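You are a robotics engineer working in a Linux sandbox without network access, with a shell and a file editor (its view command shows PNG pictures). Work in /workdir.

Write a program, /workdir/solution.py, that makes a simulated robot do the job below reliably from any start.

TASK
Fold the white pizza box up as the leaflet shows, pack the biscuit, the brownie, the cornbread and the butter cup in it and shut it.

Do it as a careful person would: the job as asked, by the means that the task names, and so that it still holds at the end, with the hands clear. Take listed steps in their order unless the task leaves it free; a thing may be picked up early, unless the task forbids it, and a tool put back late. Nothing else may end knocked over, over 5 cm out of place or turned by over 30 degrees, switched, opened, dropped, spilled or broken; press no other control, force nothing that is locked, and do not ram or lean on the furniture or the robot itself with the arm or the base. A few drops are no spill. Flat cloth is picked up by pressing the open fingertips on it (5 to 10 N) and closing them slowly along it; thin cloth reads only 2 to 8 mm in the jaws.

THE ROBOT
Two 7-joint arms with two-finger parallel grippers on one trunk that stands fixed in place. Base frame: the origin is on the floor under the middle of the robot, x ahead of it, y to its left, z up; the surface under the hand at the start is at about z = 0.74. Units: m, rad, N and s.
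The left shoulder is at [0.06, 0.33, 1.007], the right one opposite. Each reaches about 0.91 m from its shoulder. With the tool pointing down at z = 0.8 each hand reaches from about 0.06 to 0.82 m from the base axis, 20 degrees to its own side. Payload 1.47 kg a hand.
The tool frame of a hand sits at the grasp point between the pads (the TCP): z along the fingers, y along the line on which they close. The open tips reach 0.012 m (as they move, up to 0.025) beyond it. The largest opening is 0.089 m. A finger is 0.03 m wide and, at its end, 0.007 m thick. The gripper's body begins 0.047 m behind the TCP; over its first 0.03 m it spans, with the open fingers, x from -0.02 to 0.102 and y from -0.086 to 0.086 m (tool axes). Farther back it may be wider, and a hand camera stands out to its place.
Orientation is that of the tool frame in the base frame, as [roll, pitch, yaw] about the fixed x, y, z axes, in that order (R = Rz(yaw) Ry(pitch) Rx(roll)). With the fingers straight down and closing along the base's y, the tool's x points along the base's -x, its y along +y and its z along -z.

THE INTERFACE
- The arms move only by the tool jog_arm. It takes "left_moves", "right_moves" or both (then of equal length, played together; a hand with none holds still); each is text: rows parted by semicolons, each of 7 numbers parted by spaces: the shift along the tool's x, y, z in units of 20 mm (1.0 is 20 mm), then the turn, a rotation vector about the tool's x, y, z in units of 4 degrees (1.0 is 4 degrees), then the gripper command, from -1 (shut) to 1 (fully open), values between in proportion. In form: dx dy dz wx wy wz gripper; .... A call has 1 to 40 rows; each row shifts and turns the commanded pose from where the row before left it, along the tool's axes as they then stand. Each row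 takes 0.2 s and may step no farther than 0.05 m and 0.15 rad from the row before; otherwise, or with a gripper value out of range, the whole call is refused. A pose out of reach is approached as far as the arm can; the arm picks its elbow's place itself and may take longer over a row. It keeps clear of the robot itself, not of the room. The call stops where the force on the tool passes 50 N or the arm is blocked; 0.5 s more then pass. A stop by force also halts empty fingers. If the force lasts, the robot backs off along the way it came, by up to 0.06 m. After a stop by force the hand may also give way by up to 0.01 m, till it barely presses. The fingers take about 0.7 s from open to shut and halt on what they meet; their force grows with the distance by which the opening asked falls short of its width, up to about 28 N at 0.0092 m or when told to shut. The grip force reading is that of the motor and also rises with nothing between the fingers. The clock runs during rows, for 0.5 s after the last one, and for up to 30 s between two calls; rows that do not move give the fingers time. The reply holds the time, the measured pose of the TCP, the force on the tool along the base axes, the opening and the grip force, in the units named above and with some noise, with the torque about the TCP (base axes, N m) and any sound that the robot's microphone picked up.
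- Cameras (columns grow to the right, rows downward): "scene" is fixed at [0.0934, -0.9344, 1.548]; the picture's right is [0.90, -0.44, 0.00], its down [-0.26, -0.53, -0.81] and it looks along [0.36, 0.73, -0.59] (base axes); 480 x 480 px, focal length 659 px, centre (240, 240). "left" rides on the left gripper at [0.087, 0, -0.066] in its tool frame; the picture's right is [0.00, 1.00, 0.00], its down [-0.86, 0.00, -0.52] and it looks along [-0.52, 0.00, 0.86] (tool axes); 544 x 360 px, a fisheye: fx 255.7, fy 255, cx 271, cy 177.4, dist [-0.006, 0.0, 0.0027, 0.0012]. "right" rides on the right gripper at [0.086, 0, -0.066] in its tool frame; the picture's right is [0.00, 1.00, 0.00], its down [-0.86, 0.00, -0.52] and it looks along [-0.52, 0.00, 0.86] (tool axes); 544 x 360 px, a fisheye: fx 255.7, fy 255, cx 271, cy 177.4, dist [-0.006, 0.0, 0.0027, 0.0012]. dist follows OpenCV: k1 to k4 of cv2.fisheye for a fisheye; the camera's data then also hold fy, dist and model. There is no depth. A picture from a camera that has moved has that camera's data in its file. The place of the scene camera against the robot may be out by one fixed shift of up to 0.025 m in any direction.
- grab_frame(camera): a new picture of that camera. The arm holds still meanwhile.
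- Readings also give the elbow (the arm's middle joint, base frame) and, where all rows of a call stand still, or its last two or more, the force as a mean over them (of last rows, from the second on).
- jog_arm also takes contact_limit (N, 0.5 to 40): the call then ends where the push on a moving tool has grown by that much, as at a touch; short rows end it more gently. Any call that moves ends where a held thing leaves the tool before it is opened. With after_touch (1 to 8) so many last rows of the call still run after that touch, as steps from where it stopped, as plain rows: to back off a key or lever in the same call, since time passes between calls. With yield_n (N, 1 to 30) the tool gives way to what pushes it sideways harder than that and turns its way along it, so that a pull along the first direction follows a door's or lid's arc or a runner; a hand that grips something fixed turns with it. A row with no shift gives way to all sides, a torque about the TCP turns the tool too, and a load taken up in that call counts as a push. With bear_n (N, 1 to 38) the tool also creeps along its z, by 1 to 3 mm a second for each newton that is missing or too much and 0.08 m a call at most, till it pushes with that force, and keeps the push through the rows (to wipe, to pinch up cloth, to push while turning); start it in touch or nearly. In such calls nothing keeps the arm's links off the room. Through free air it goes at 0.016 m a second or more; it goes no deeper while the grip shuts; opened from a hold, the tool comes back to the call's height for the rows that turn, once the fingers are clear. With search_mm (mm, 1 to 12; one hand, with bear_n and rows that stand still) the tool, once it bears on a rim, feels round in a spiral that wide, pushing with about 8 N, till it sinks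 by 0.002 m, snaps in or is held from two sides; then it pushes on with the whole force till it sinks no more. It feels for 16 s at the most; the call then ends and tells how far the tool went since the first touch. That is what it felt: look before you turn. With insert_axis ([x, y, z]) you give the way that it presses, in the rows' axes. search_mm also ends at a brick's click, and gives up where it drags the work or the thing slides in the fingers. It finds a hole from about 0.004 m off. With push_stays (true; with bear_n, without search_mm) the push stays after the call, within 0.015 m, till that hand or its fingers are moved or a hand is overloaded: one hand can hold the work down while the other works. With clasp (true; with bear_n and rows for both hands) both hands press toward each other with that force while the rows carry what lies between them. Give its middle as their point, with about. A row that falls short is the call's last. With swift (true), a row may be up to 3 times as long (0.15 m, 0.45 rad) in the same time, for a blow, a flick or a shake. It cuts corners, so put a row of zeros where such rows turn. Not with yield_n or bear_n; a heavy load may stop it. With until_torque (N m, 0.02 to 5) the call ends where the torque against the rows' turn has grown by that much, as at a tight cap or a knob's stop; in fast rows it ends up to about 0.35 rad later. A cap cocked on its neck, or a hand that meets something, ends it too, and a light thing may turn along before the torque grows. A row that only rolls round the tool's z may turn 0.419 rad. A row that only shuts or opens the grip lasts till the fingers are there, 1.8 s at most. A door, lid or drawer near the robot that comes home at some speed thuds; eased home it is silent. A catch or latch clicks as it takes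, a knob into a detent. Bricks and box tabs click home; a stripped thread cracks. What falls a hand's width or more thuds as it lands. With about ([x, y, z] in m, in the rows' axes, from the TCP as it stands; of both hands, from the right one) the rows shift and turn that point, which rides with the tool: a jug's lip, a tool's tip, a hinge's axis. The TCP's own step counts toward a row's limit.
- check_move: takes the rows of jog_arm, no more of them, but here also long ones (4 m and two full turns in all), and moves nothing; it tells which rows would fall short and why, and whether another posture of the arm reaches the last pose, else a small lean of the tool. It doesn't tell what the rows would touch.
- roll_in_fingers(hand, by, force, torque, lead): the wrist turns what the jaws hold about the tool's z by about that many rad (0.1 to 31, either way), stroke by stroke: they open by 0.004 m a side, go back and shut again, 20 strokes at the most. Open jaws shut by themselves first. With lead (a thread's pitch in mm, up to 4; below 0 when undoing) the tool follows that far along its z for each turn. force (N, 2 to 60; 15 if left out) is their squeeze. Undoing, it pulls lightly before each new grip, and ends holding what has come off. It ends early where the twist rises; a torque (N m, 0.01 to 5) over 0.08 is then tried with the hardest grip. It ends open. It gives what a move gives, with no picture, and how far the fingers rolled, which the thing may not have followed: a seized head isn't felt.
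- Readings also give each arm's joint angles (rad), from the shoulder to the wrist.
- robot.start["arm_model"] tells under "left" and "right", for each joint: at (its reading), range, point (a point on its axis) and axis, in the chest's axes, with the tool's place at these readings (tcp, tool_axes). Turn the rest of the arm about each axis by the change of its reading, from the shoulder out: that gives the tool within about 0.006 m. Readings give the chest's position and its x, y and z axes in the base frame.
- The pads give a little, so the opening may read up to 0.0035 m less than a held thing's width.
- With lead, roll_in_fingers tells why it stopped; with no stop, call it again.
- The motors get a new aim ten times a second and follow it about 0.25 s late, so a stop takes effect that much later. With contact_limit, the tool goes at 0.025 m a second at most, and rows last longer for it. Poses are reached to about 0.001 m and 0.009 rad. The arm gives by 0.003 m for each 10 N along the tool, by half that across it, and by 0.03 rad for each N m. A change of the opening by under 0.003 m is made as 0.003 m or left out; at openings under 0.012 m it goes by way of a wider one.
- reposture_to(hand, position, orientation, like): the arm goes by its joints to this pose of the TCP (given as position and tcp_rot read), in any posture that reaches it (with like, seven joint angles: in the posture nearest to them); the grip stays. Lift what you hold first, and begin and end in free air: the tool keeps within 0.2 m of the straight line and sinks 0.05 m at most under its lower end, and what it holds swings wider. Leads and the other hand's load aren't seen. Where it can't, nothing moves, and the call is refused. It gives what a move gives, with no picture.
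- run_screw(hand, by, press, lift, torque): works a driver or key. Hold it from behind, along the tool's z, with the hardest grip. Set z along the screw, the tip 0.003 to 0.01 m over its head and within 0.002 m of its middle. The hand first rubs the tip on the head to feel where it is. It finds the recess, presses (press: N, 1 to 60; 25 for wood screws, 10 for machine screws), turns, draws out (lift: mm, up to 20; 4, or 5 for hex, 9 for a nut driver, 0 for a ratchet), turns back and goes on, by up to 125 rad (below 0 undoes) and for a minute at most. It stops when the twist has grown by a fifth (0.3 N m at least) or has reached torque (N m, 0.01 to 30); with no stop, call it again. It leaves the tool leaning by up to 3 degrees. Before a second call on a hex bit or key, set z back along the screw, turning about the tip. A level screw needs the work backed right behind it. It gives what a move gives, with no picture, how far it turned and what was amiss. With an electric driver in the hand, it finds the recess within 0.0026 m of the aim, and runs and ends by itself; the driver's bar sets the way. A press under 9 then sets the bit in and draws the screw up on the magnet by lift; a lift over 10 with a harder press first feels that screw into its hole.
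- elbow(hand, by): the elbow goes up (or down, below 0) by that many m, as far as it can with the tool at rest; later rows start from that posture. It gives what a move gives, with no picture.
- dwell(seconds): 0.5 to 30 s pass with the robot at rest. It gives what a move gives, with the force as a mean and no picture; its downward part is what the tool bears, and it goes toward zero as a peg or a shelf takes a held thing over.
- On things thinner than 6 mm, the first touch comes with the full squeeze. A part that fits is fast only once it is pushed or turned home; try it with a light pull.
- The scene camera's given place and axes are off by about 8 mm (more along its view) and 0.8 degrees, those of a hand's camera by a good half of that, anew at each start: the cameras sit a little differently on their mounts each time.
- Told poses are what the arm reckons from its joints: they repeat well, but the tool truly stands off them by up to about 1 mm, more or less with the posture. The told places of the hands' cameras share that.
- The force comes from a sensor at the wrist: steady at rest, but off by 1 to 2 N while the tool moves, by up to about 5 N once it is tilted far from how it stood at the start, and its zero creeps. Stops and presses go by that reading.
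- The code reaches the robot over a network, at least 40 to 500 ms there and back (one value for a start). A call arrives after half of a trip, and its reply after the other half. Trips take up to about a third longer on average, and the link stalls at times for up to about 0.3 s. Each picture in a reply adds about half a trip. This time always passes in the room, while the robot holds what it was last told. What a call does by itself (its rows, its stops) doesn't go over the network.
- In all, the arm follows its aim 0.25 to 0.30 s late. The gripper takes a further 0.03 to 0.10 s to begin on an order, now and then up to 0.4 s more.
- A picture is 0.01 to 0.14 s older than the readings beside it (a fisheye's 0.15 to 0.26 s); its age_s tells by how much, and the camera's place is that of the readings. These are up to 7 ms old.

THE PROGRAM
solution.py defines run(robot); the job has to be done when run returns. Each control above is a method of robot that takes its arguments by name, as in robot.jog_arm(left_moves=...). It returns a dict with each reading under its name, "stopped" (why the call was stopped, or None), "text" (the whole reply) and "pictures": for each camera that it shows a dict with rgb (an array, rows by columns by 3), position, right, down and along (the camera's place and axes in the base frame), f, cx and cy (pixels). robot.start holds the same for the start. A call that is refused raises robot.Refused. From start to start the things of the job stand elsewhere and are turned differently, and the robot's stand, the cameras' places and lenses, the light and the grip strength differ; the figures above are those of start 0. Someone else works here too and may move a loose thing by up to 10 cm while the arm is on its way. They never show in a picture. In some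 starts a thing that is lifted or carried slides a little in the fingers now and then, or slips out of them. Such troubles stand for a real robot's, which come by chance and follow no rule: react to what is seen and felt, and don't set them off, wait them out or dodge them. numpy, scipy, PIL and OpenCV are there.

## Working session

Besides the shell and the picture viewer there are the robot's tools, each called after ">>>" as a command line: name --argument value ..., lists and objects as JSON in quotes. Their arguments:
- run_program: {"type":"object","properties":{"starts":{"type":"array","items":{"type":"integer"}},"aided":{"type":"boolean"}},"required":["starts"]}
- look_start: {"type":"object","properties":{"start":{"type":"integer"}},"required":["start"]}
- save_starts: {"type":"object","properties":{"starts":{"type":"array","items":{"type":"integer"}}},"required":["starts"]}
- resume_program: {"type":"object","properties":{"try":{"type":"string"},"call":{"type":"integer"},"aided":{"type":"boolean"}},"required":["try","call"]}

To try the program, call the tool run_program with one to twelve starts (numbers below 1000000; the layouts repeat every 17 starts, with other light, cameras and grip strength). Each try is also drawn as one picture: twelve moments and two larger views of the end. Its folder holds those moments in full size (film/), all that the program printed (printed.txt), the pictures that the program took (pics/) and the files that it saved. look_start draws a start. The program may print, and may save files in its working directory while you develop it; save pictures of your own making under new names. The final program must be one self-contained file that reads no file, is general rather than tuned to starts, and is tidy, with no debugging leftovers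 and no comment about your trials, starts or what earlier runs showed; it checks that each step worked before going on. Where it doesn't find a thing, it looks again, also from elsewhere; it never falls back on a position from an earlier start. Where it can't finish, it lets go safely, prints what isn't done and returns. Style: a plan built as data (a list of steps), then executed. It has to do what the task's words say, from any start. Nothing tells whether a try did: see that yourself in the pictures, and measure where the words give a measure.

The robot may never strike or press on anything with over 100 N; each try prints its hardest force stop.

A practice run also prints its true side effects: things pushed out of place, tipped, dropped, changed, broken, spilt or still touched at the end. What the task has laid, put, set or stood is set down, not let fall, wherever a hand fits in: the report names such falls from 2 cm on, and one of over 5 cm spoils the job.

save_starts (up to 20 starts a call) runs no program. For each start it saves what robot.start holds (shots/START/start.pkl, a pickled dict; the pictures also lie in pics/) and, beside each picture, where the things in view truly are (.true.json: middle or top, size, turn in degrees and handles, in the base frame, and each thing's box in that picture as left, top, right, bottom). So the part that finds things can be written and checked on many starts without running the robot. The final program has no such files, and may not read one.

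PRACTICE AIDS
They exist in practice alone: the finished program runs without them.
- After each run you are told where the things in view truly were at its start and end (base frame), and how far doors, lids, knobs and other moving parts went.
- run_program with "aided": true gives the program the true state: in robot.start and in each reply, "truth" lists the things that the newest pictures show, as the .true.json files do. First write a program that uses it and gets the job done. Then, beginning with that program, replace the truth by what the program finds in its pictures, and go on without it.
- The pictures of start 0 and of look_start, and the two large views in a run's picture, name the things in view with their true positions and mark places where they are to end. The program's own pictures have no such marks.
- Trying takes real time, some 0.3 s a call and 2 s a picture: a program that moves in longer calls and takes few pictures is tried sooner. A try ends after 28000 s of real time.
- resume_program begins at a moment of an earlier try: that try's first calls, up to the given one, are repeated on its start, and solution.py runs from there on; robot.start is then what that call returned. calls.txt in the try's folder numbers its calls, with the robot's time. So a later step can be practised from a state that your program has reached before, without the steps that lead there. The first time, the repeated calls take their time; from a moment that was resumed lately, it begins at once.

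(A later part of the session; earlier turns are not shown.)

View /workdir/tmp/a.png

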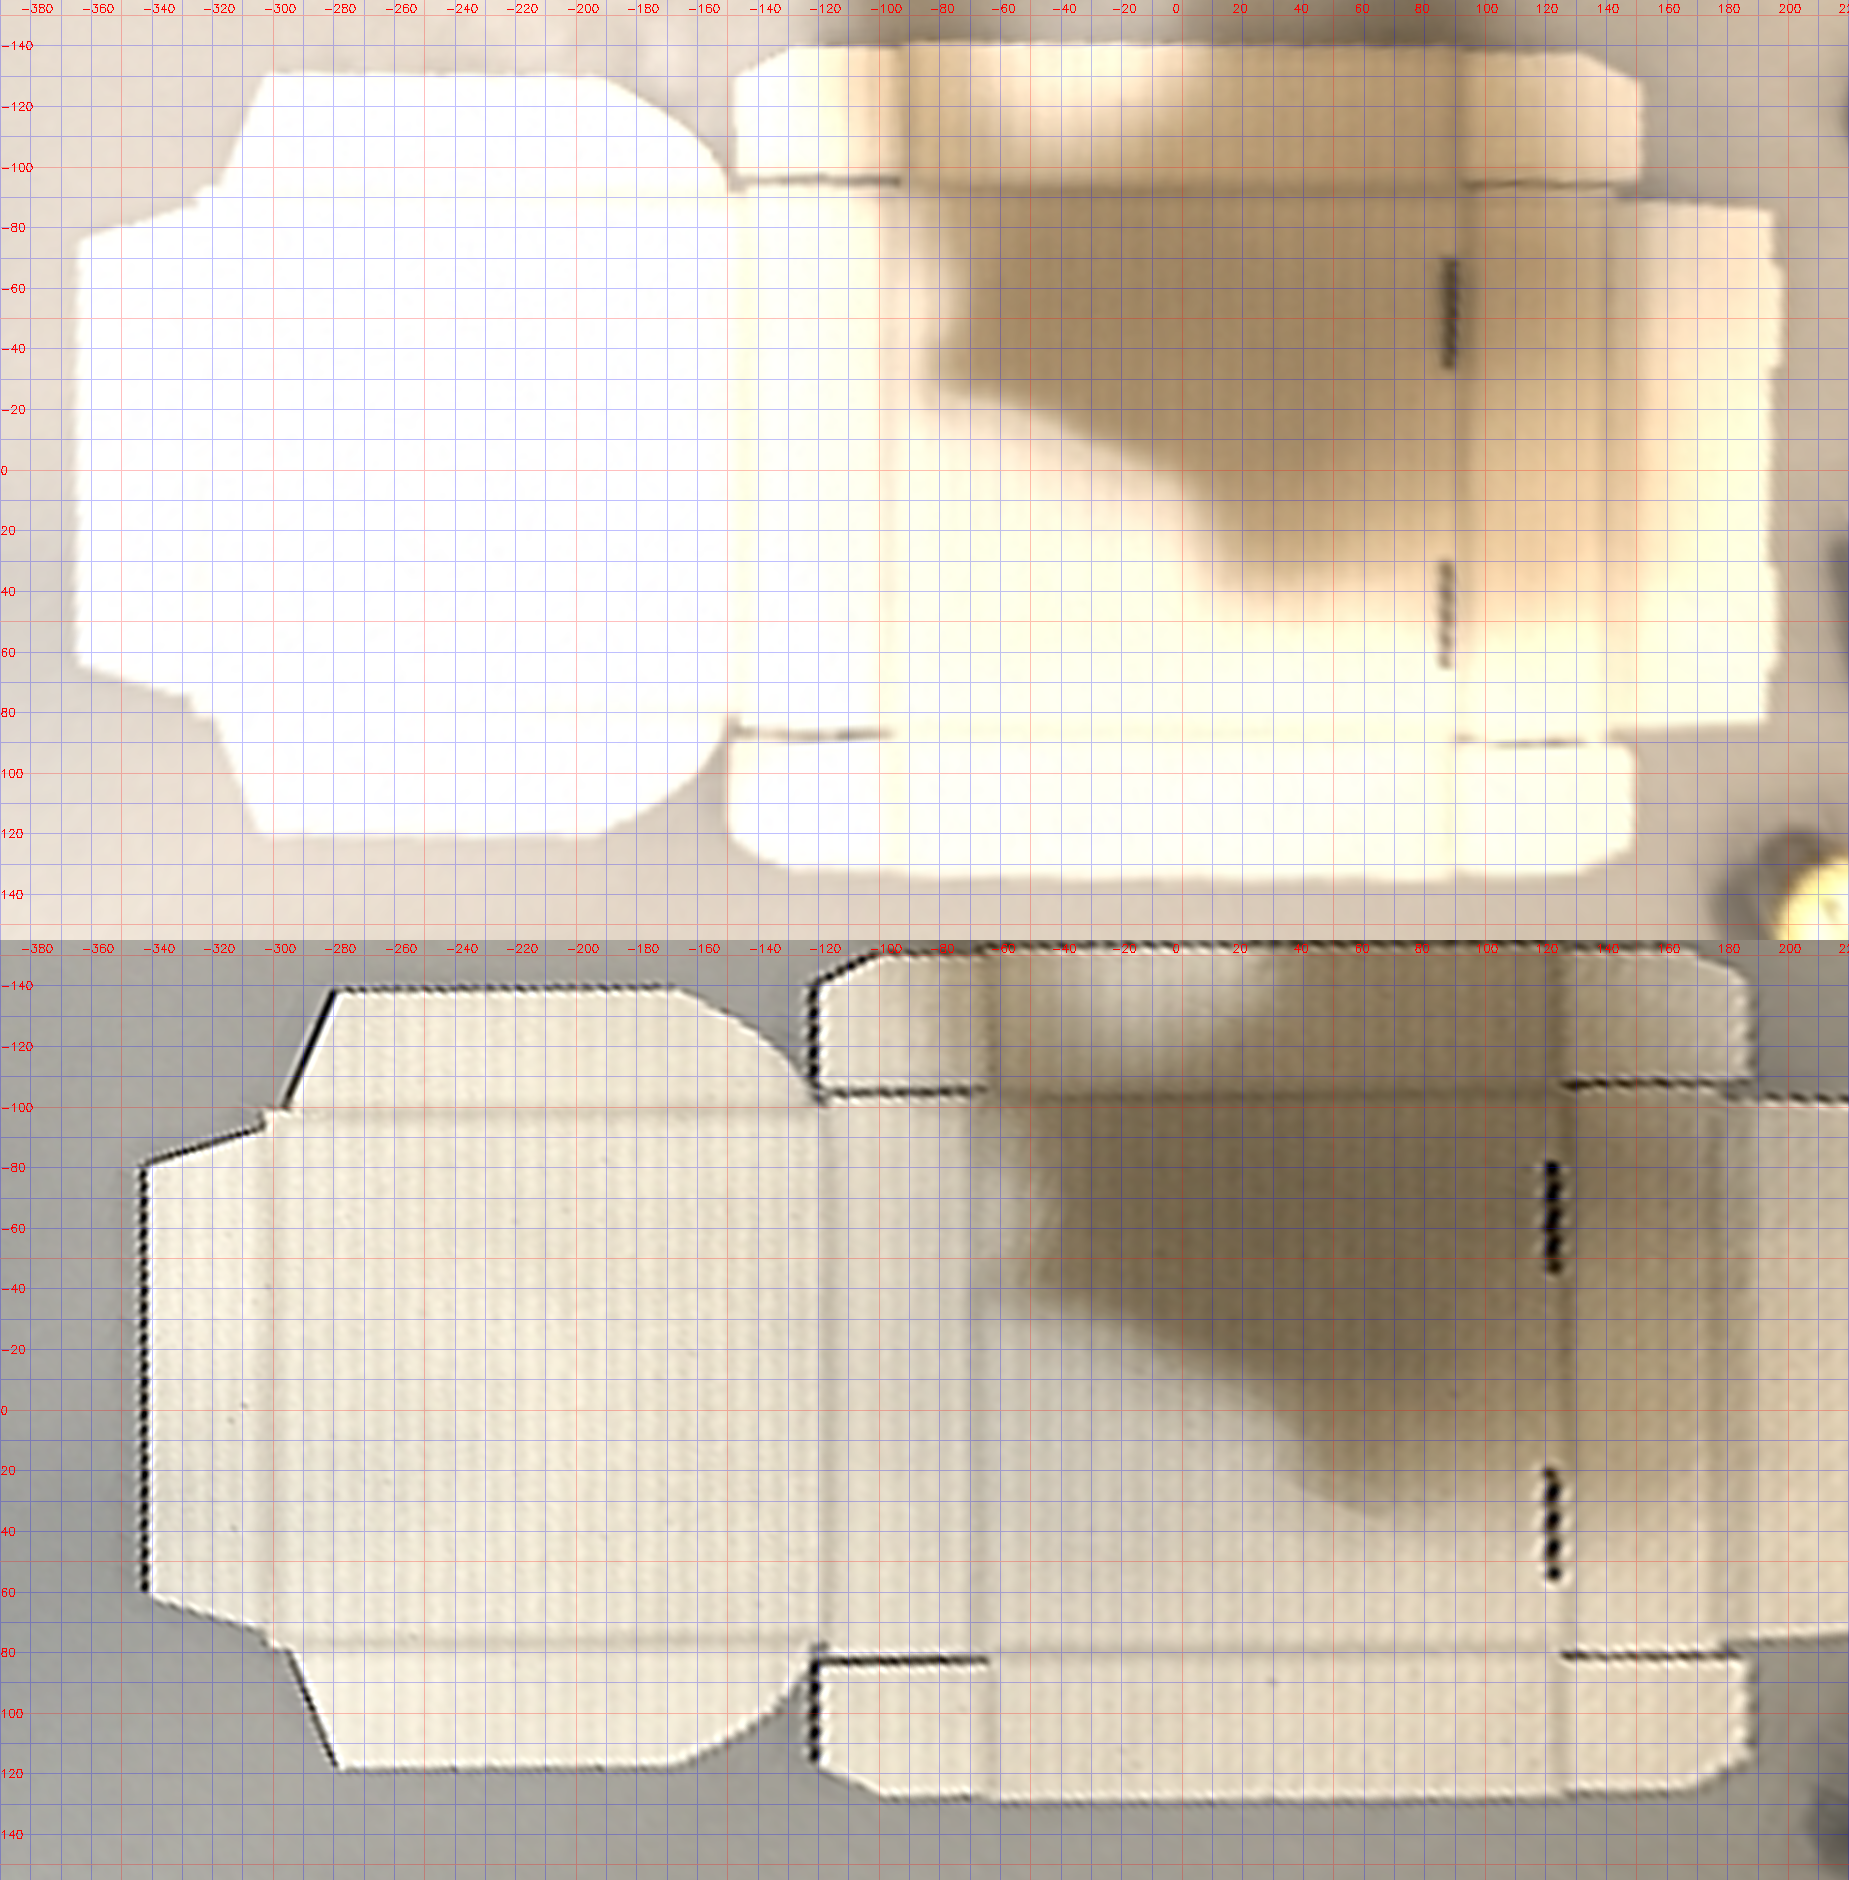

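>>> run_program --starts '[0]' --aided true

```text
start 0: the program ran to its end; ended at 26 s after 19 calls; force stops 0; side effects: none; picture: runs/003_start0/film.png
truly, at the start (base frame, m): white pizza box middle [0.528, -0.017, 0.741], turned 177.0 degrees; biscuit middle [0.417, 0.245, 0.752], turned -11.0 degrees; white pizza box inside top [0.528, -0.019, 0.743], turned 177.0 degrees; brownie middle [0.585, 0.233, 0.751], turned 6.0 degrees; cornbread middle [0.771, 0.185, 0.752], turned 85.0 degrees; butter cup middle [0.681, 0.189, 0.75], turned 15.0 degrees; white pizza box right back ear middle [0.407, -0.132, 0.741], turned to 0.0 degrees (shut 90.0, open 0.0); white pizza box back wall middle [0.522, -0.138, 0.741], turned to -0.0 degrees (shut 90.0, open 0.0); white pizza box right side middle [0.413, -0.012, 0.741], turned to 0.0 degrees (shut 90.0, open 0.0); white pizza box right lid wing middle [0.411, -0.252, 0.741], turned to 0.0 degrees (shut 90.0, open 0.0); white pizza box lid middle [0.517, -0.253, 0.741], turned to 0.0 degrees (shut 90.0, open 0.0); white pizza box left back ear middle [0.638, -0.143, 0.741], turned to 0.0 degrees (shut 90.0, open 0.0); white pizza box left side middle [0.644, -0.023, 0.741], turned to 0.0 degrees (shut 90.0, open 0.0); white pizza box right front ear middle [0.419, 0.11, 0.741], turned to -0.0 degrees (shut 90.0, open 0.0); white pizza box left lid wing middle [0.622, -0.262, 0.741], turned to 0.0 degrees (shut 90.0, open 0.0); white pizza box front wall middle [0.534, 0.103, 0.741], turned to -0.0 degrees (shut 90.0, open 0.0)
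truly, at the end (base frame, m): white pizza box middle [0.528, -0.017, 0.741], turned 177.0 degrees; biscuit middle [0.417, 0.245, 0.752], turned -11.0 degrees; white pizza box inside top [0.528, -0.019, 0.743], turned 177.0 degrees; brownie middle [0.585, 0.233, 0.751], turned 6.0 degrees; cornbread middle [0.771, 0.185, 0.752], turned 85.0 degrees; butter cup middle [0.681, 0.189, 0.75], turned 15.0 degrees; white pizza box front wall middle [0.534, 0.103, 0.741], turned to -0.0 degrees (shut 90.0, open 0.0); white pizza box wall top middle [0.535, 0.131, 0.741], turned to -0.0 degrees (shut 90.0, open 0.0); white pizza box inner wall middle [0.536, 0.158, 0.741], turned to 0.0 degrees (shut 90.0, open 0.0); white pizza box right front ear middle [0.419, 0.11, 0.741], turned to -0.0 degrees (shut 90.0, open 0.0); white pizza box right side middle [0.413, -0.012, 0.741], turned to 0.0 degrees (shut 90.0, open 0.0); white pizza box left front ear middle [0.649, 0.099, 0.741], turned to -0.0 degrees (shut 90.0, open 0.0); white pizza box left side middle [0.644, -0.023, 0.741], turned to 0.0 degrees (shut 90.0, open 0.0); white pizza box back wall middle [0.522, -0.138, 0.741], turned to -0.0 degrees (shut 90.0, open 0.0); white pizza box right back ear middle [0.407, -0.132, 0.741], turned to 0.0 degrees (shut 90.0, open 0.0); white pizza box left back ear middle [0.638, -0.143, 0.741], turned to 0.0 degrees (shut 90.0, open 0.0)
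truly, parts that move: white pizza box right back ear turns from 90 (shut) to 0 (open) degrees: 0 at the start, 0 to 0 on the way, 0 at the end; white pizza box back wall turns from 90 (shut) to 0 (open) degrees: -0 at the start, -0 to -0 on the way, -0 at the end; white pizza box right side turns from 90 (shut) to 0 (open) degrees: 0 at the start, 0 to 0 on the way, 0 at the end; white pizza box right lid wing turns from 90 (shut) to 0 (open) degrees: 0 at the start, 0 to 0 on the way, 0 at the end; white pizza box lid turns from 90 (shut) to 0 (open) degrees: 0 at the start, 0 to 0 on the way, 0 at the end; white pizza box left back ear turns from 90 (shut) to 0 (open) degrees: 0 at the start, 0 to 0 on the way, 0 at the end; white pizza box left side turns from 90 (shut) to 0 (open) degrees: 0 at the start, 0 to 0 on the way, 0 at the end; white pizza box right front ear turns from 90 (shut) to 0 (open) degrees: -0 at the start, -0 to -0 on the way, -0 at the end
left -> [0.5  0.16 0.95] got [0.4532 0.1991 0.9998] None []
right -> [ 0.5  -0.02  0.84] got [ 0.5009 -0.0192  0.8402] None []
1 0.0888 [0.5001, -0.0199, 0.8405]
-1 0.0 [0.5002, -0.0199, 0.8405]
right -> [ 0.5  -0.02  0.84] got [ 0.4995 -0.0196  0.8401] None []
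-1 0.0 [0.5004, -0.0201, 0.8402]
0 0.044 [0.5005, -0.0201, 0.8402]
1 0.0888 [0.5005, -0.0201, 0.8403]
-1 0.0 [0.5005, -0.0201, 0.8402]
right -> [0.5  0.1  0.87] got [0.4995 0.0993 0.8704] None []
-1 0.0 [0.4989, 0.1008, 0.8702]
-0.7 0.0129 [0.4991, 0.1007, 0.8703]
```

```bash
cd /workdir && python3 -c "
import pickle,cv2,numpy as np
P=pickle.load(open('runs/003_start0/pics.pkl','rb'))
ims=[list(o['pictures'].values())[0]['rgb'][:,:,::-1] for o in P]
cv2.imwrite('tmp/a.png',np.vstack([np.hstack([cv2.resize(cv2.rotate(i,cv2.ROTATE_180),None,fx=1.6,fy=1.6,interpolation=cv2.INTER_CUBIC) for i in ims[k:k+2]]) for k in (0,2,4)]))
"; python3 -c "
import importlib
for m in ['matplotlib','mujoco','numba','sklearn','skimage','torch']:
    try: importlib.import_module(m); print(m,'yes')
    except Exception as e: print(m,'no')
"
```

```text
matplotlib no
mujoco yes
numba no
sklearn no
skimage no
torch no
```

View /workdir/tmp/a.png

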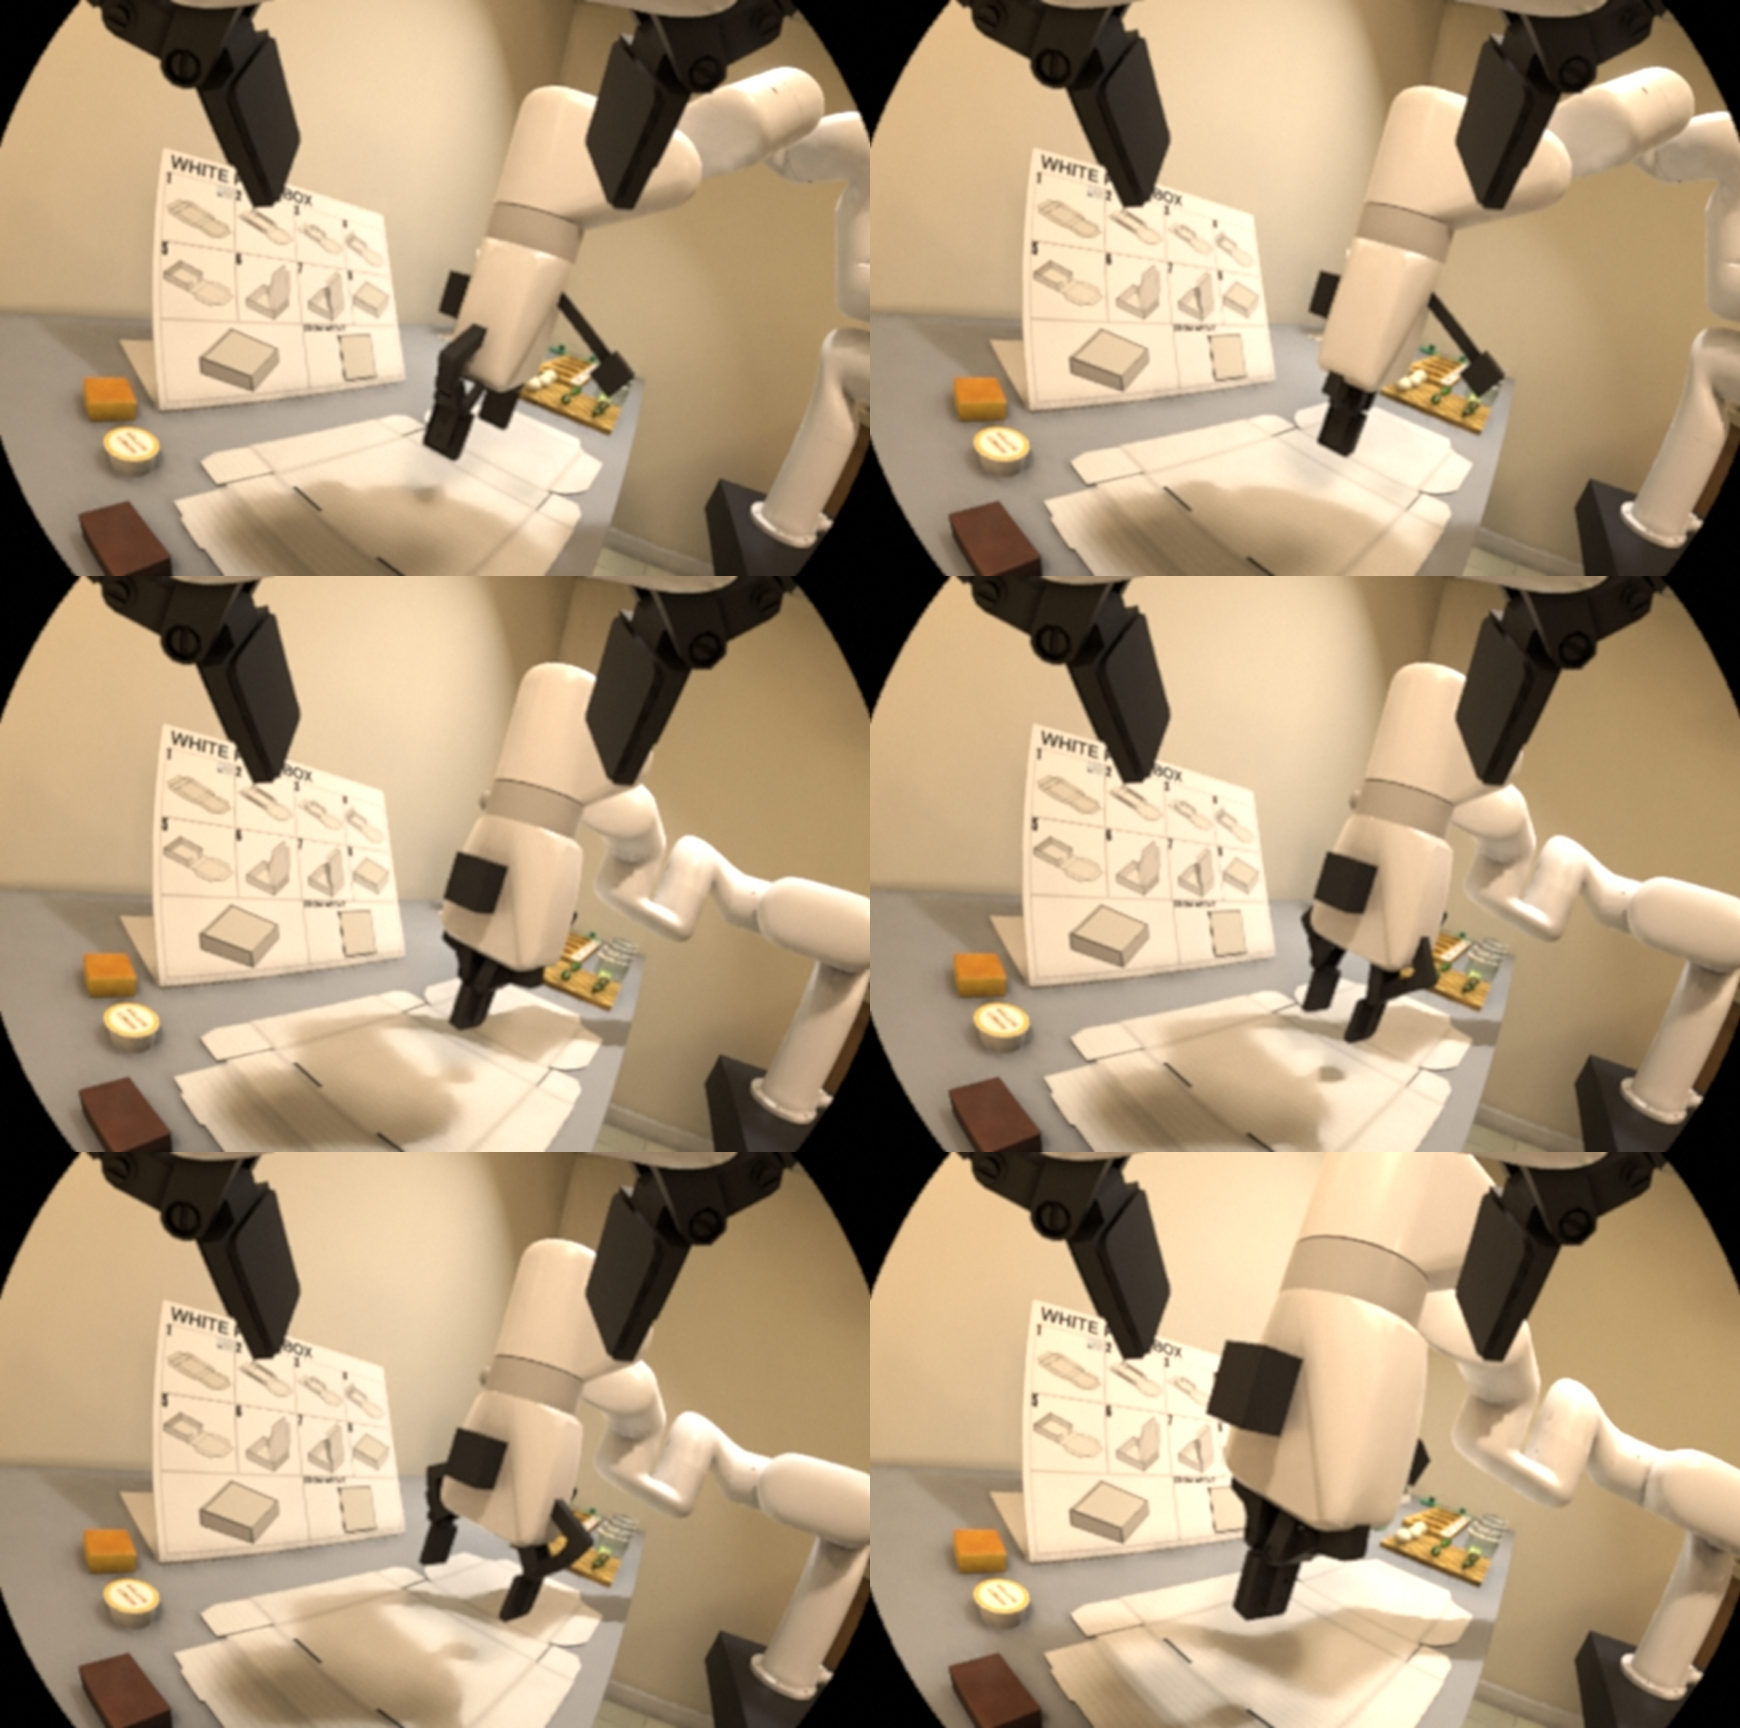

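```bash
cd /workdir && cat > dev/lib1.py <<'EOF'
import numpy as np, cv2, pickle, time
from scipy.spatial.transform import Rotation as Rot
np.set_printoptions(precision=1, suppress=True, linewidth=200)
rad=np.radians
def unit(v):
    v=np.asarray(v,float); return v/np.linalg.norm(v)
def rot(axis,deg): return Rot.from_rotvec(unit(axis)*rad(deg)).as_matrix()
X,Y,Z=np.eye(3)
def down(az,lean=0,toward=0):
    "tool down, camera side at azimuth az; body leans by lean toward azimuth toward"
    R=rot(Z,az)@np.diag([1.,-1,-1])
    return rot(rot(Z,toward)@Y,lean)@R
def tiplen(w):
    y=35.465-(88.9-w)/2
    return 12+np.sqrt(55.0**2-y*y)-42.04
SH={'right side':'rs','left side':'ls','right front ear':'rfe','left front ear':'lfe','right back ear':'rbe','left back ear':'lbe','front wall':'fw','wall top':'wt','inner wall':'iw','back wall':'bw','lid':'lid','right lid wing':'rw','left lid wing':'lw','lid flap':'fl'}
class Bot:
    """poses: fingertip point (mm) and R in the box frame; opening in mm"""
    def __init__(s,robot):
        s.r=robot; s.last=dict(robot.start); s.w={h:round(s.last[h+'_gripper_width']*1000) for h in('left','right')} if 'left_position' in s.last else None
        if s.w is None:
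            s.last.update(robot.dwell(seconds=0.5)); s.w={h:round(s.last[h+'_gripper_width']*1000) for h in('left','right')}
        s.cmd={h:s.tcp(h) for h in s.w}; s.pics=[]; s.T={}; s.note(s.last)
    def note(s,o):
        s.last.update(o); s.T={t['name'].replace('white pizza box ',''):t for t in o.get('truth',[])} or s.T
    def setbox(s,o=None,yaw=None):
        if o is None:
            t=s.T['white pizza box']; o=np.array(t['centre'][:2])*1000; yaw=t['yaw']-180
        s.o=np.array([o[0],o[1],740.]); s.B=rot(Z,yaw); s.yaw=(yaw+180)%360-180
    def tcp(s,h): return np.array(s.last[h+'_position'])*1000,Rot.from_euler('xyz',s.last[h+'_tcp_rot']).as_matrix()
    def tip(s,h,cmd=False):
        p,R=s.cmd[h] if cmd else s.tcp(h); return s.B.T@(p+R[:,2]*tiplen(s.w[h])-s.o)
    def R(s,h): return s.B.T@s.cmd[h][1]
    def F(s,h): return s.B.T@np.array(s.last[h+'_wrist_force'])
    def sync(s,h): s.cmd[h]=s.tcp(h)
    def rows(s,h,way,step=30,turn=7.5,n=None):
        p0,R0=s.cmd[h]; out=[]; w=s.w[h]
        for wp in way:
            if not isinstance(wp,tuple): wp=(wp,)
            t,R,w1=(wp+(None,None))[:3]
            R=R0 if R is None else s.B@R
            w=w if w1 is None else w1
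            p=s.o+s.B@np.asarray(t,float)-R[:,2]*tiplen(w)
            rv=Rot.from_matrix(R0.T@R).as_rotvec()
            k=n or int(max(1,np.ceil(np.linalg.norm(p-p0)/step),np.ceil(np.degrees(np.linalg.norm(rv))/turn)))
            for i in range(k):
                Ri=R0@Rot.from_rotvec(rv*i/k).as_matrix()
                out.append([*(Ri.T@(p-p0)/k/20),*(np.degrees(rv/k)/4),min(1,w/44.4-1)])
            p0,R0=p,R
        s.cmd[h]=(p0,R0); s.w[h]=w
        return out
    def send(s,rows,**kw):
        n=max(len(r) for r in rows.values())
        for h,r in rows.items(): r+= [[0]*6+[r[-1][6]]]*(n-len(r))
        for i in range(0,n,40):
            o=s.r.jog_arm(**{h+'_moves':';'.join(' '.join('%.5f'%v for v in x) for x in r[i:i+40]) for h,r in rows.items()},**kw)
            s.note(o)
            extra=[l for l in o['text'].split('\n') if not l.startswith(('left_','right_','chest','time','left joints','right joints'))]
            if extra: print('   !!',extra)
            if o['stopped']:
                for h in rows: s.sync(h)
                break
        return o
    def go(s,h,*way,step=30,turn=7.5,**kw): return s.send({h:s.rows(h,way,step,turn)},**kw)
    def still(s,h,n=2,**kw): return s.send({h:[[0]*6+[min(1,s.w[h]/44.4-1)]]*n},**kw)
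    def dwell(s,t=0.5): s.note(s.r.dwell(seconds=t))
    def az(s,h):
        "unwrapped camera azimuth in box frame"
        R=s.cmd[h][1]; z=R[:,2]; ax=np.cross(z,-Z)
        if np.linalg.norm(ax)>1e-6: R=rot(ax,np.degrees(np.arccos(-z[2])))@R
        a=np.degrees(np.arctan2(R[1,0],R[0,0])); q=np.degrees(s.last[h+'_joint angles'][6]); p=s.cmd[h][0]
        sg=1 if h=='left' else -1
        est=np.degrees(np.arctan2(p[1]-sg*330,p[0]-60))+sg*q
        return est+(a-est+180)%360-180-s.yaw
    def fly(s,h,t,az,lean=0,toward=0,w=None,z=120):
        "up, over with turn (az unwrapped), no descent"
        t0=s.tip(h,True); a0=s.az(h); way=[]
        if t0[2]<z: t0=np.array([t0[0],t0[1],z]); way.append((t0,))
        t1=np.array([t[0],t[1],max(z,t[2])]); k=int(abs(az-a0)//60)+1
        for i in range(1,k+1): way.append((t0+(t1-t0)*i/k,down(a0+(az-a0)*i/k,lean*i/k,toward),w))
        way.append((np.array(t,float),))
        return s.go(h,*way)
    def say(s,tag='',hs=('left','right')):
        b=s.T.get('white pizza box'); bs=''
        if b: bs='box %s %.0f t%s'%(s.B.T@(np.array(b['centre'])*1000-s.o),(b['yaw']-s.yaw)%360-180,b['tilt'])
        print(tag,'t=%.0f'%s.last['time'],*['%s%s F%s'%(h[0].upper(),s.tip(h),s.F(h)) for h in hs],bs,' '.join('%s=%.0f'%(v,s.T[k]['now']) for k,v in SH.items() if k in s.T and abs(s.T[k]['now'])>0.4))
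    def snap(s,*cams):
        for c in cams:
            o=s.r.grab_frame(camera=c); s.note(o); s.pics.append(dict(o['pictures'][c],truth=o.get('truth'),name=c))
        pickle.dump(s.pics,open('pics.pkl','wb'))
EOF
cat > dev/e3.py <<'EOF'
def run(robot):
    b=Bot(robot); b.setbox([528,-17.5],-2.7)
    L,R='left','right'
    b.fly(L,[40,70,10],180,15,90,w=50); b.say('over')
    b.go(L,[40,70,-4],step=1,contact_limit=3); b.say('touch'); b.dwell(); b.say()
    b.still(L,10,bear_n=15,push_stays=True); b.say('bear'); b.dwell(); b.say()
    b.fly(R,[-160,-60,8],180,w=0); b.say('over')
    b.go(R,[-160,-60,-4],step=1,contact_limit=3); b.say('touch'); b.dwell(); b.say(); b.sync(R)
    z0=b.tip(R)[2]
    for dz in (0.3,0.6):
        b.go(R,[-160,-60,z0+dz]); b.dwell(); b.say('up')
    b.go(R,[-145,-60,z0+0.6],step=0.5,contact_limit=3); b.say('edge'); b.dwell(); b.say(); b.sync(R)
    t=b.tip(R); b.snap('scene','right')
    r=46
    for a in [0,3,6,10,15,20,30,40,50]:
        b.go(R,t+[0.5+r*(1-np.cos(rad(a))),0,r*np.sin(rad(a))],step=2); b.dwell(); b.say('a=%d'%a)
    b.snap('scene','right')
EOF
cat dev/lib1.py dev/e3.py > solution.py
cat > dev/show.py <<'EOF'
import sys,glob,cv2,numpy as np,os
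run=sorted(glob.glob('/workdir/runs/*'))[-1] if len(sys.argv)<2 or sys.argv[1]=='-' else glob.glob('/workdir/runs/%s_*'%sys.argv[1])[0]
fs=[f for f in sorted(glob.glob(run+'/pics/*.png')) if not os.path.basename(f).startswith('000')]
if len(sys.argv)>2: fs=eval('fs[%s]'%sys.argv[2]) if ':' in sys.argv[2] else [fs[int(i)] for i in sys.argv[2].split(',')]
cols=int(sys.argv[3]) if len(sys.argv)>3 else 3
sc=float(sys.argv[4]) if len(sys.argv)>4 else 1
ims=[]
for f in fs:
    i=cv2.imread(f)
    if 'scene' in f: i=cv2.resize(i[120:420,30:483],(544,360),interpolation=cv2.INTER_CUBIC)
    else: i=cv2.rotate(i,cv2.ROTATE_180)
    i=cv2.resize(i,None,fx=sc,fy=sc,interpolation=cv2.INTER_CUBIC)
    cv2.putText(i,os.path.basename(f)[:-4],(4,14),0,0.5,(0,0,255),1); ims.append(i)
while len(ims)%cols: ims.append(ims[0]*0)
cv2.imwrite('/workdir/tmp/a.png',np.vstack([np.hstack(ims[k:k+cols]) for k in range(0,len(ims),cols)])); print(run,len(fs))
EOF
```

```text
(no output)
```

>>> run_program --starts '[0]' --aided true

```text
start 0: the program ran to its end; ended at 60 s after 37 calls; force stops 0; side effects: pie box is still touched; pie box front is still touched; picture: runs/004_start0/film.png
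truly, at the start (base frame, m): white pizza box middle [0.528, -0.017, 0.741], turned 177.0 degrees; biscuit middle [0.417, 0.245, 0.752], turned -11.0 degrees; white pizza box inside top [0.528, -0.019, 0.743], turned 177.0 degrees; brownie middle [0.585, 0.233, 0.751], turned 6.0 degrees; cornbread middle [0.771, 0.185, 0.752], turned 85.0 degrees; butter cup middle [0.681, 0.189, 0.75], turned 15.0 degrees; white pizza box right back ear middle [0.407, -0.132, 0.741], turned to 0.0 degrees (shut 90.0, open 0.0); white pizza box back wall middle [0.522, -0.138, 0.741], turned to -0.0 degrees (shut 90.0, open 0.0); white pizza box right side middle [0.413, -0.012, 0.741], turned to 0.0 degrees (shut 90.0, open 0.0); white pizza box right lid wing middle [0.411, -0.252, 0.741], turned to 0.0 degrees (shut 90.0, open 0.0); white pizza box lid middle [0.517, -0.253, 0.741], turned to 0.0 degrees (shut 90.0, open 0.0); white pizza box left back ear middle [0.638, -0.143, 0.741], turned to 0.0 degrees (shut 90.0, open 0.0); white pizza box left side middle [0.644, -0.023, 0.741], turned to 0.0 degrees (shut 90.0, open 0.0); white pizza box right front ear middle [0.419, 0.11, 0.741], turned to -0.0 degrees (shut 90.0, open 0.0); white pizza box left lid wing middle [0.622, -0.262, 0.741], turned to 0.0 degrees (shut 90.0, open 0.0); white pizza box front wall middle [0.534, 0.103, 0.741], turned to -0.0 degrees (shut 90.0, open 0.0)
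truly, at the end (base frame, m): white pizza box middle [0.531, -0.036, 0.741], turned 177.0 degrees; biscuit middle [0.417, 0.245, 0.752], turned -11.0 degrees; white pizza box inside top [0.531, -0.038, 0.743], turned 177.0 degrees; brownie middle [0.585, 0.233, 0.751], turned 6.0 degrees; cornbread middle [0.771, 0.185, 0.752], turned 85.0 degrees; butter cup middle [0.681, 0.189, 0.75], turned 15.0 degrees; white pizza box front wall middle [0.537, 0.085, 0.741], turned to -0.0 degrees (shut 90.0, open 0.0); white pizza box wall top middle [0.539, 0.112, 0.741], turned to 0.0 degrees (shut 90.0, open 0.0); white pizza box right side middle [0.416, -0.03, 0.742], turned to 0.2 degrees (shut 90.0, open 0.0); white pizza box left front ear middle [0.653, 0.08, 0.742], turned to 0.0 degrees (shut 90.0, open 0.0); white pizza box inner wall middle [0.54, 0.139, 0.742], turned to 0.0 degrees (shut 90.0, open 0.0); white pizza box right back ear middle [0.41, -0.15, 0.742], turned to 0.0 degrees (shut 90.0, open 0.0); white pizza box left side middle [0.647, -0.042, 0.742], turned to 0.0 degrees (shut 90.0, open 0.0); white pizza box right front ear middle [0.422, 0.092, 0.742], turned to 0.0 degrees (shut 90.0, open 0.0); white pizza box back wall middle [0.525, -0.157, 0.741], turned to 0.0 degrees (shut 90.0, open 0.0); white pizza box right lid wing middle [0.413, -0.27, 0.742], turned to 0.0 degrees (shut 90.0, open 0.0)
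truly, parts that move: white pizza box right back ear turns from 90 (shut) to 0 (open) degrees: 0 at the start, 0 to 0 on the way, 0 at the end; white pizza box back wall turns from 90 (shut) to 0 (open) degrees: -0 at the start, -0 to -0 on the way, 0 at the end; white pizza box right side turns from 90 (shut) to 0 (open) degrees: 0 at the start, 0 to 0.2 on the way, 0.2 at the end; white pizza box right lid wing turns from 90 (shut) to 0 (open) degrees: 0 at the start, 0 to 0 on the way, 0 at the end; white pizza box lid turns from 90 (shut) to 0 (open) degrees: 0 at the start, 0 to 0 on the way, 0 at the end; white pizza box left back ear turns from 90 (shut) to 0 (open) degrees: 0 at the start, 0 to 0 on the way, 0 at the end; white pizza box left side turns from 90 (shut) to 0 (open) degrees: 0 at the start, 0 to 0 on the way, 0 at the end; white pizza box right front ear turns from 90 (shut) to 0 (open) degrees: -0 at the start, -0 to -0 on the way, 0 at the end
] box [ 0.  -0.5  2. ] -0 t0 
bear t=17 L[43.8 66.  -3.5] F[-2.7  3.8 13.5] R[ -75.5 -100.7  293. ] F[-0.   0.1 -0.3] box [  2.8 -17.4   1. ] -0 t0 
 t=18 L[43.8 65.7 -3.6] F[-3.3  4.  14. ] R[ -75.5 -100.7  293.1] F[ 0.1  0.1 -0.3] box [  3.8 -17.3   1. ] -0 t0 
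over t=21 L[43.9 65.3 -3.4] F[-3.4  3.7 13.8] R[-160.8  -59.9    9. ] F[ 0.1 -0.7  0.3] box [  3.8 -17.3   1. ] -0 t0 
   !! ["stopped in row 11 (right hand): the force on the tool changed by as much as was asked; the commanded pose now lies on the row's line, as far along as the tool got"]
touch t=24 L[44.  65.3 -3.4] F[-3.   3.8 13.6] R[-160.5  -60.1    0.3] F[-0.1 -0.   0.3] box [  3.8 -17.3   1. ] -0 t0 
 t=25 L[44.  65.3 -3.4] F[-3.1  3.7 13.8] R[-160.5  -60.1    0.4] F[ 0.   0.  -0.3] box [  3.8 -17.3   1. ] -0 t0 
up t=27 L[44.  65.2 -3.4] F[-3.   3.8 13.7] R[-159.5  -59.3    0.3] F[ 0.  -0.1 -0.1] box [  3.9 -18.3   1. ] -0 t0 
up t=30 L[44.  65.2 -3.4] F[-3.   3.7 13.7] R[-159.5  -59.3    0.3] F[ 0.1 -0.1 -0.1] box [  3.9 -18.3   1. ] -0 t0 
   !! ["stopped in row 21 (right hand): the force on the tool changed by as much as was asked; the commanded pose now lies on the row's line, as far along as the tool got"]
edge t=34 L[44.4 65.  -3.3] F[-2.1  3.2 13.3] R[-151.2  -59.3    1. ] F[ 0.1 -0.1  0. ] box [  3.9 -18.3   1. ] -0 t0 
 t=36 L[44.4 65.  -3.3] F[-2.1  3.2 13.2] R[-151.4  -59.5    0.8] F[ 0.  -0.1  0. ] box [  3.9 -18.3   1. ] -0 t0 
a=0 t=38 L[44.4 64.9 -3.3] F[-2.1  3.2 13.2] R[-150.8  -59.8    1. ] F[-0.5  0.1  0. ] box [  3.9 -18.3   1. ] -0 t0 
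a=3 t=41 L[44.5 64.9 -3.5] F[-2.7  3.2 14.8] R[-151.1  -60.     3.2] F[ 0.  -0.2 -0.1] box [  3.9 -18.3   1. ] -0 t0 
a=6 t=43 L[44.5 64.8 -3.5] F[-2.6  3.2 14.6] R[-150.4  -59.3    5.3] F[ 0.  -0.1 -0.1] box [  3.9 -18.3   1. ] -0 t0 
a=10 t=45 L[44.5 64.8 -3.5] F[-2.5  3.  14.7] R[-150.   -59.8    8.7] F[-0.1 -0.2 -0.2] box [  3.9 -18.3   1. ] -0 t0 
a=15 t=48 L[44.5 64.8 -3.5] F[-2.3  3.1 14.5] R[-149.1  -59.4   12.2] F[ 0.2 -0.1 -0.2] box [  3.9 -18.3   1. ] -0 t0 
a=20 t=50 L[44.5 64.7 -3.5] F[-2.3  3.1 14.5] R[-147.7  -59.4   16.8] F[ 0.2  0.  -0.2] box [  3.9 -18.3   1. ] -0 t0 
a=30 t=53 L[44.5 64.7 -3.5] F[-2.4  3.1 14.6] R[-145.   -59.7   23.7] F[ 0.   0.  -0.4] box [  3.9 -18.3   1. ] -0 t0 
a=40 t=56 L[44.4 64.6 -3.5] F[-2.3  2.9 14.5] R[-140.4  -59.8   30.1] F[ 0.1  0.  -0.4] box [  3.9 -18.3   1. ] -0 t0 
a=50 t=59 L[44.4 64.5 -3.5] F[-2.3  3.  14.5] R[-134.8  -60.1   36. ] F[-0.3 -0.  -0.2] box [  3.9 -18.3   1. ] -0 t0
```

```bash
cd /workdir && head -8 runs/004_start0/printed.txt; python3 dev/show.py - 0:4 2 1.3
```

```text
over t=12 L[40.4 69.7 10.9] F[-0.   0.1  1.7] R[ -75.2 -100.7  292.9] F[ 0.   0.  -0.3] box [ 0.  -0.5  2. ] -0 t0 
   !! ["stopped in row 3 (left hand): the force on the tool changed by as much as was asked; the commanded pose now lies on the row's line, as far along as the tool got"]
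touch t=13 L[39.9 69.8 11. ] F[-0.2 -0.1  1. ] R[ -75.2 -100.8  292.9] F[ 0.1  0.1 -0.3] box [ 0.  -0.5  2. ] -0 t0 
 t=14 L[39.9 69.8 11. ] F[-0.6 -0.3  0.9] R[ -75.2 -100.8  292.9] F[ 0.1  0.  -0.3] box [ 0.  -0.5  2. ] -0 t0 
bear t=17 L[43.8 66.  -3.5] F[-2.7  3.8 13.5] R[ -75.5 -100.7  293. ] F[-0.   0.1 -0.3] box [  2.8 -17.4   1. ] -0 t0 
 t=18 L[43.8 65.7 -3.6] F[-3.3  4.  14. ] R[ -75.5 -100.7  293.1] F[ 0.1  0.1 -0.3] box [  3.8 -17.3   1. ] -0 t0 
over t=21 L[43.9 65.3 -3.4] F[-3.4  3.7 13.8] R[-160.8  -59.9    9. ] F[ 0.1 -0.7  0.3] box [  3.8 -17.3   1. ] -0 t0 
   !! ["stopped in row 11 (right hand): the force on the tool changed by as much as was asked; the commanded pose now lies on the row's line, as far along as the tool got"]
/workdir/runs/004_start0 4
```

View /workdir/tmp/a.png

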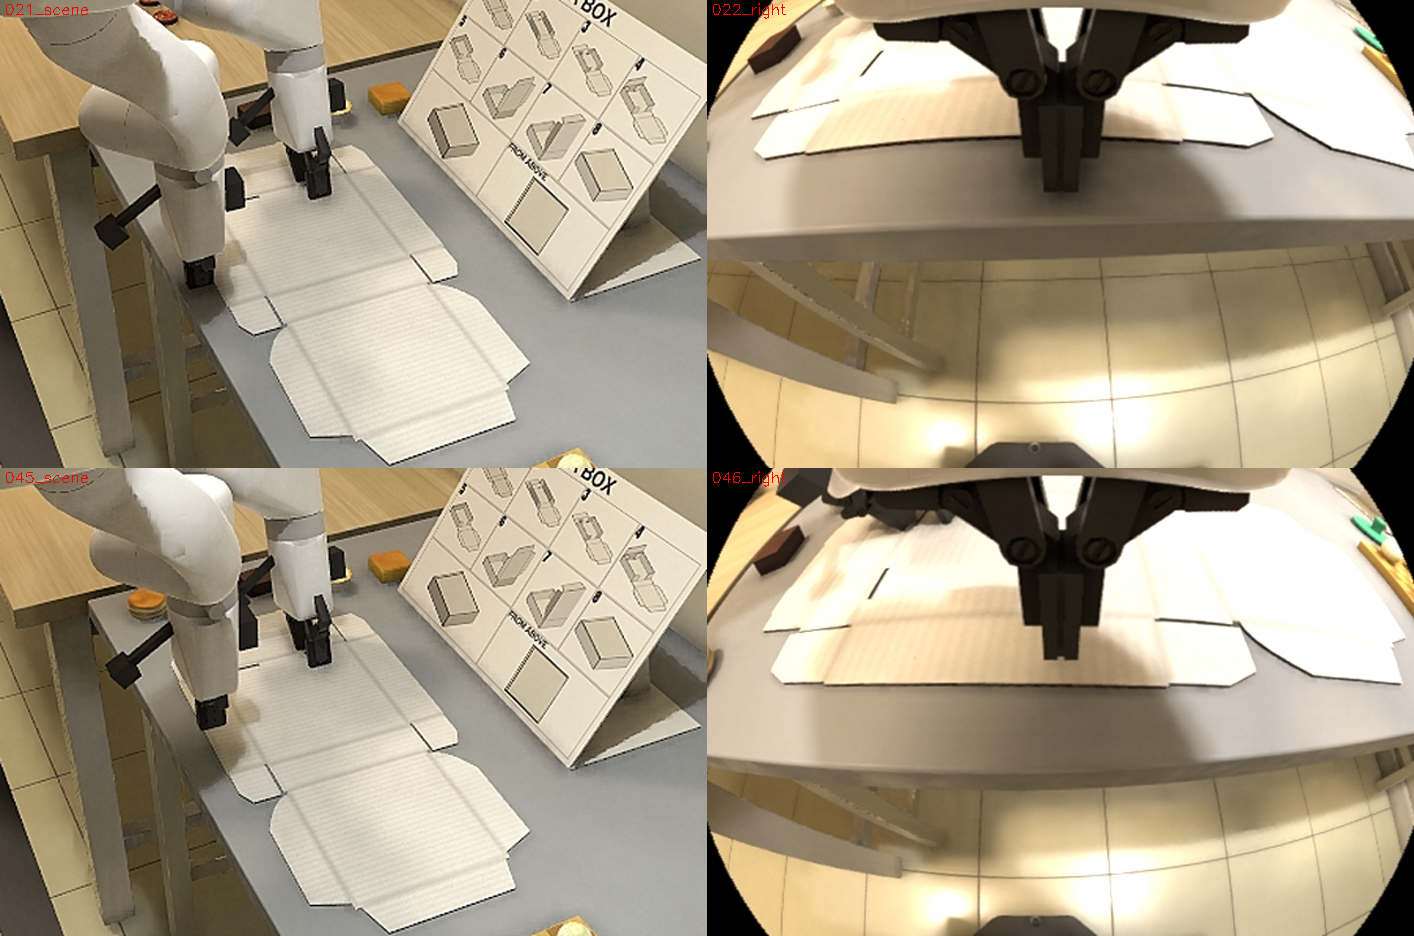

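```bash
cd /workdir && sed -i "s/            if extra: print('   !!',extra)/            extra=[l[:150] for l in extra if 'by as much as was asked' not in l]\n            if extra: print('   !!',extra)/" dev/lib1.py && cat > dev/e3.py <<'EOF'
def run(robot):
    b=Bot(robot); b.setbox([528,-17.5],-2.7)
    L,R='left','right'
    b.fly(L,[50,50,10],180,w=0)
    b.go(L,[50,50,-4],step=1,contact_limit=3); b.say('touch')
    b.still(L,10,bear_n=20,push_stays=True); b.dwell(); b.say()
    b.fly(R,[-160,-40,8],180,w=0)
    b.go(R,[-160,-40,-4],step=1,contact_limit=3); b.say('touch')
    z0=b.tip(R)[2]
    b.go(R,[-160,-40,z0+0.3])
    b.go(R,[-145,-40,z0+0.3],step=0.5,contact_limit=3); b.say('edge')
    t=b.tip(R)
    for k in range(8):
        t=t+[0.5,0,0]; b.go(R,t); b.say('pre')
        if b.F(R)[0]<-5: break
    r=46
    for a in [1,2,4,6,10,15,20,30,40,50]:
        b.go(R,t+[r*(1-np.cos(rad(a))),0,r*np.sin(rad(a))],step=2); b.say('a=%d'%a)
    b.snap('scene','right')
EOF
cat dev/lib1.py dev/e3.py > solution.py
```

```text
(no output)
```

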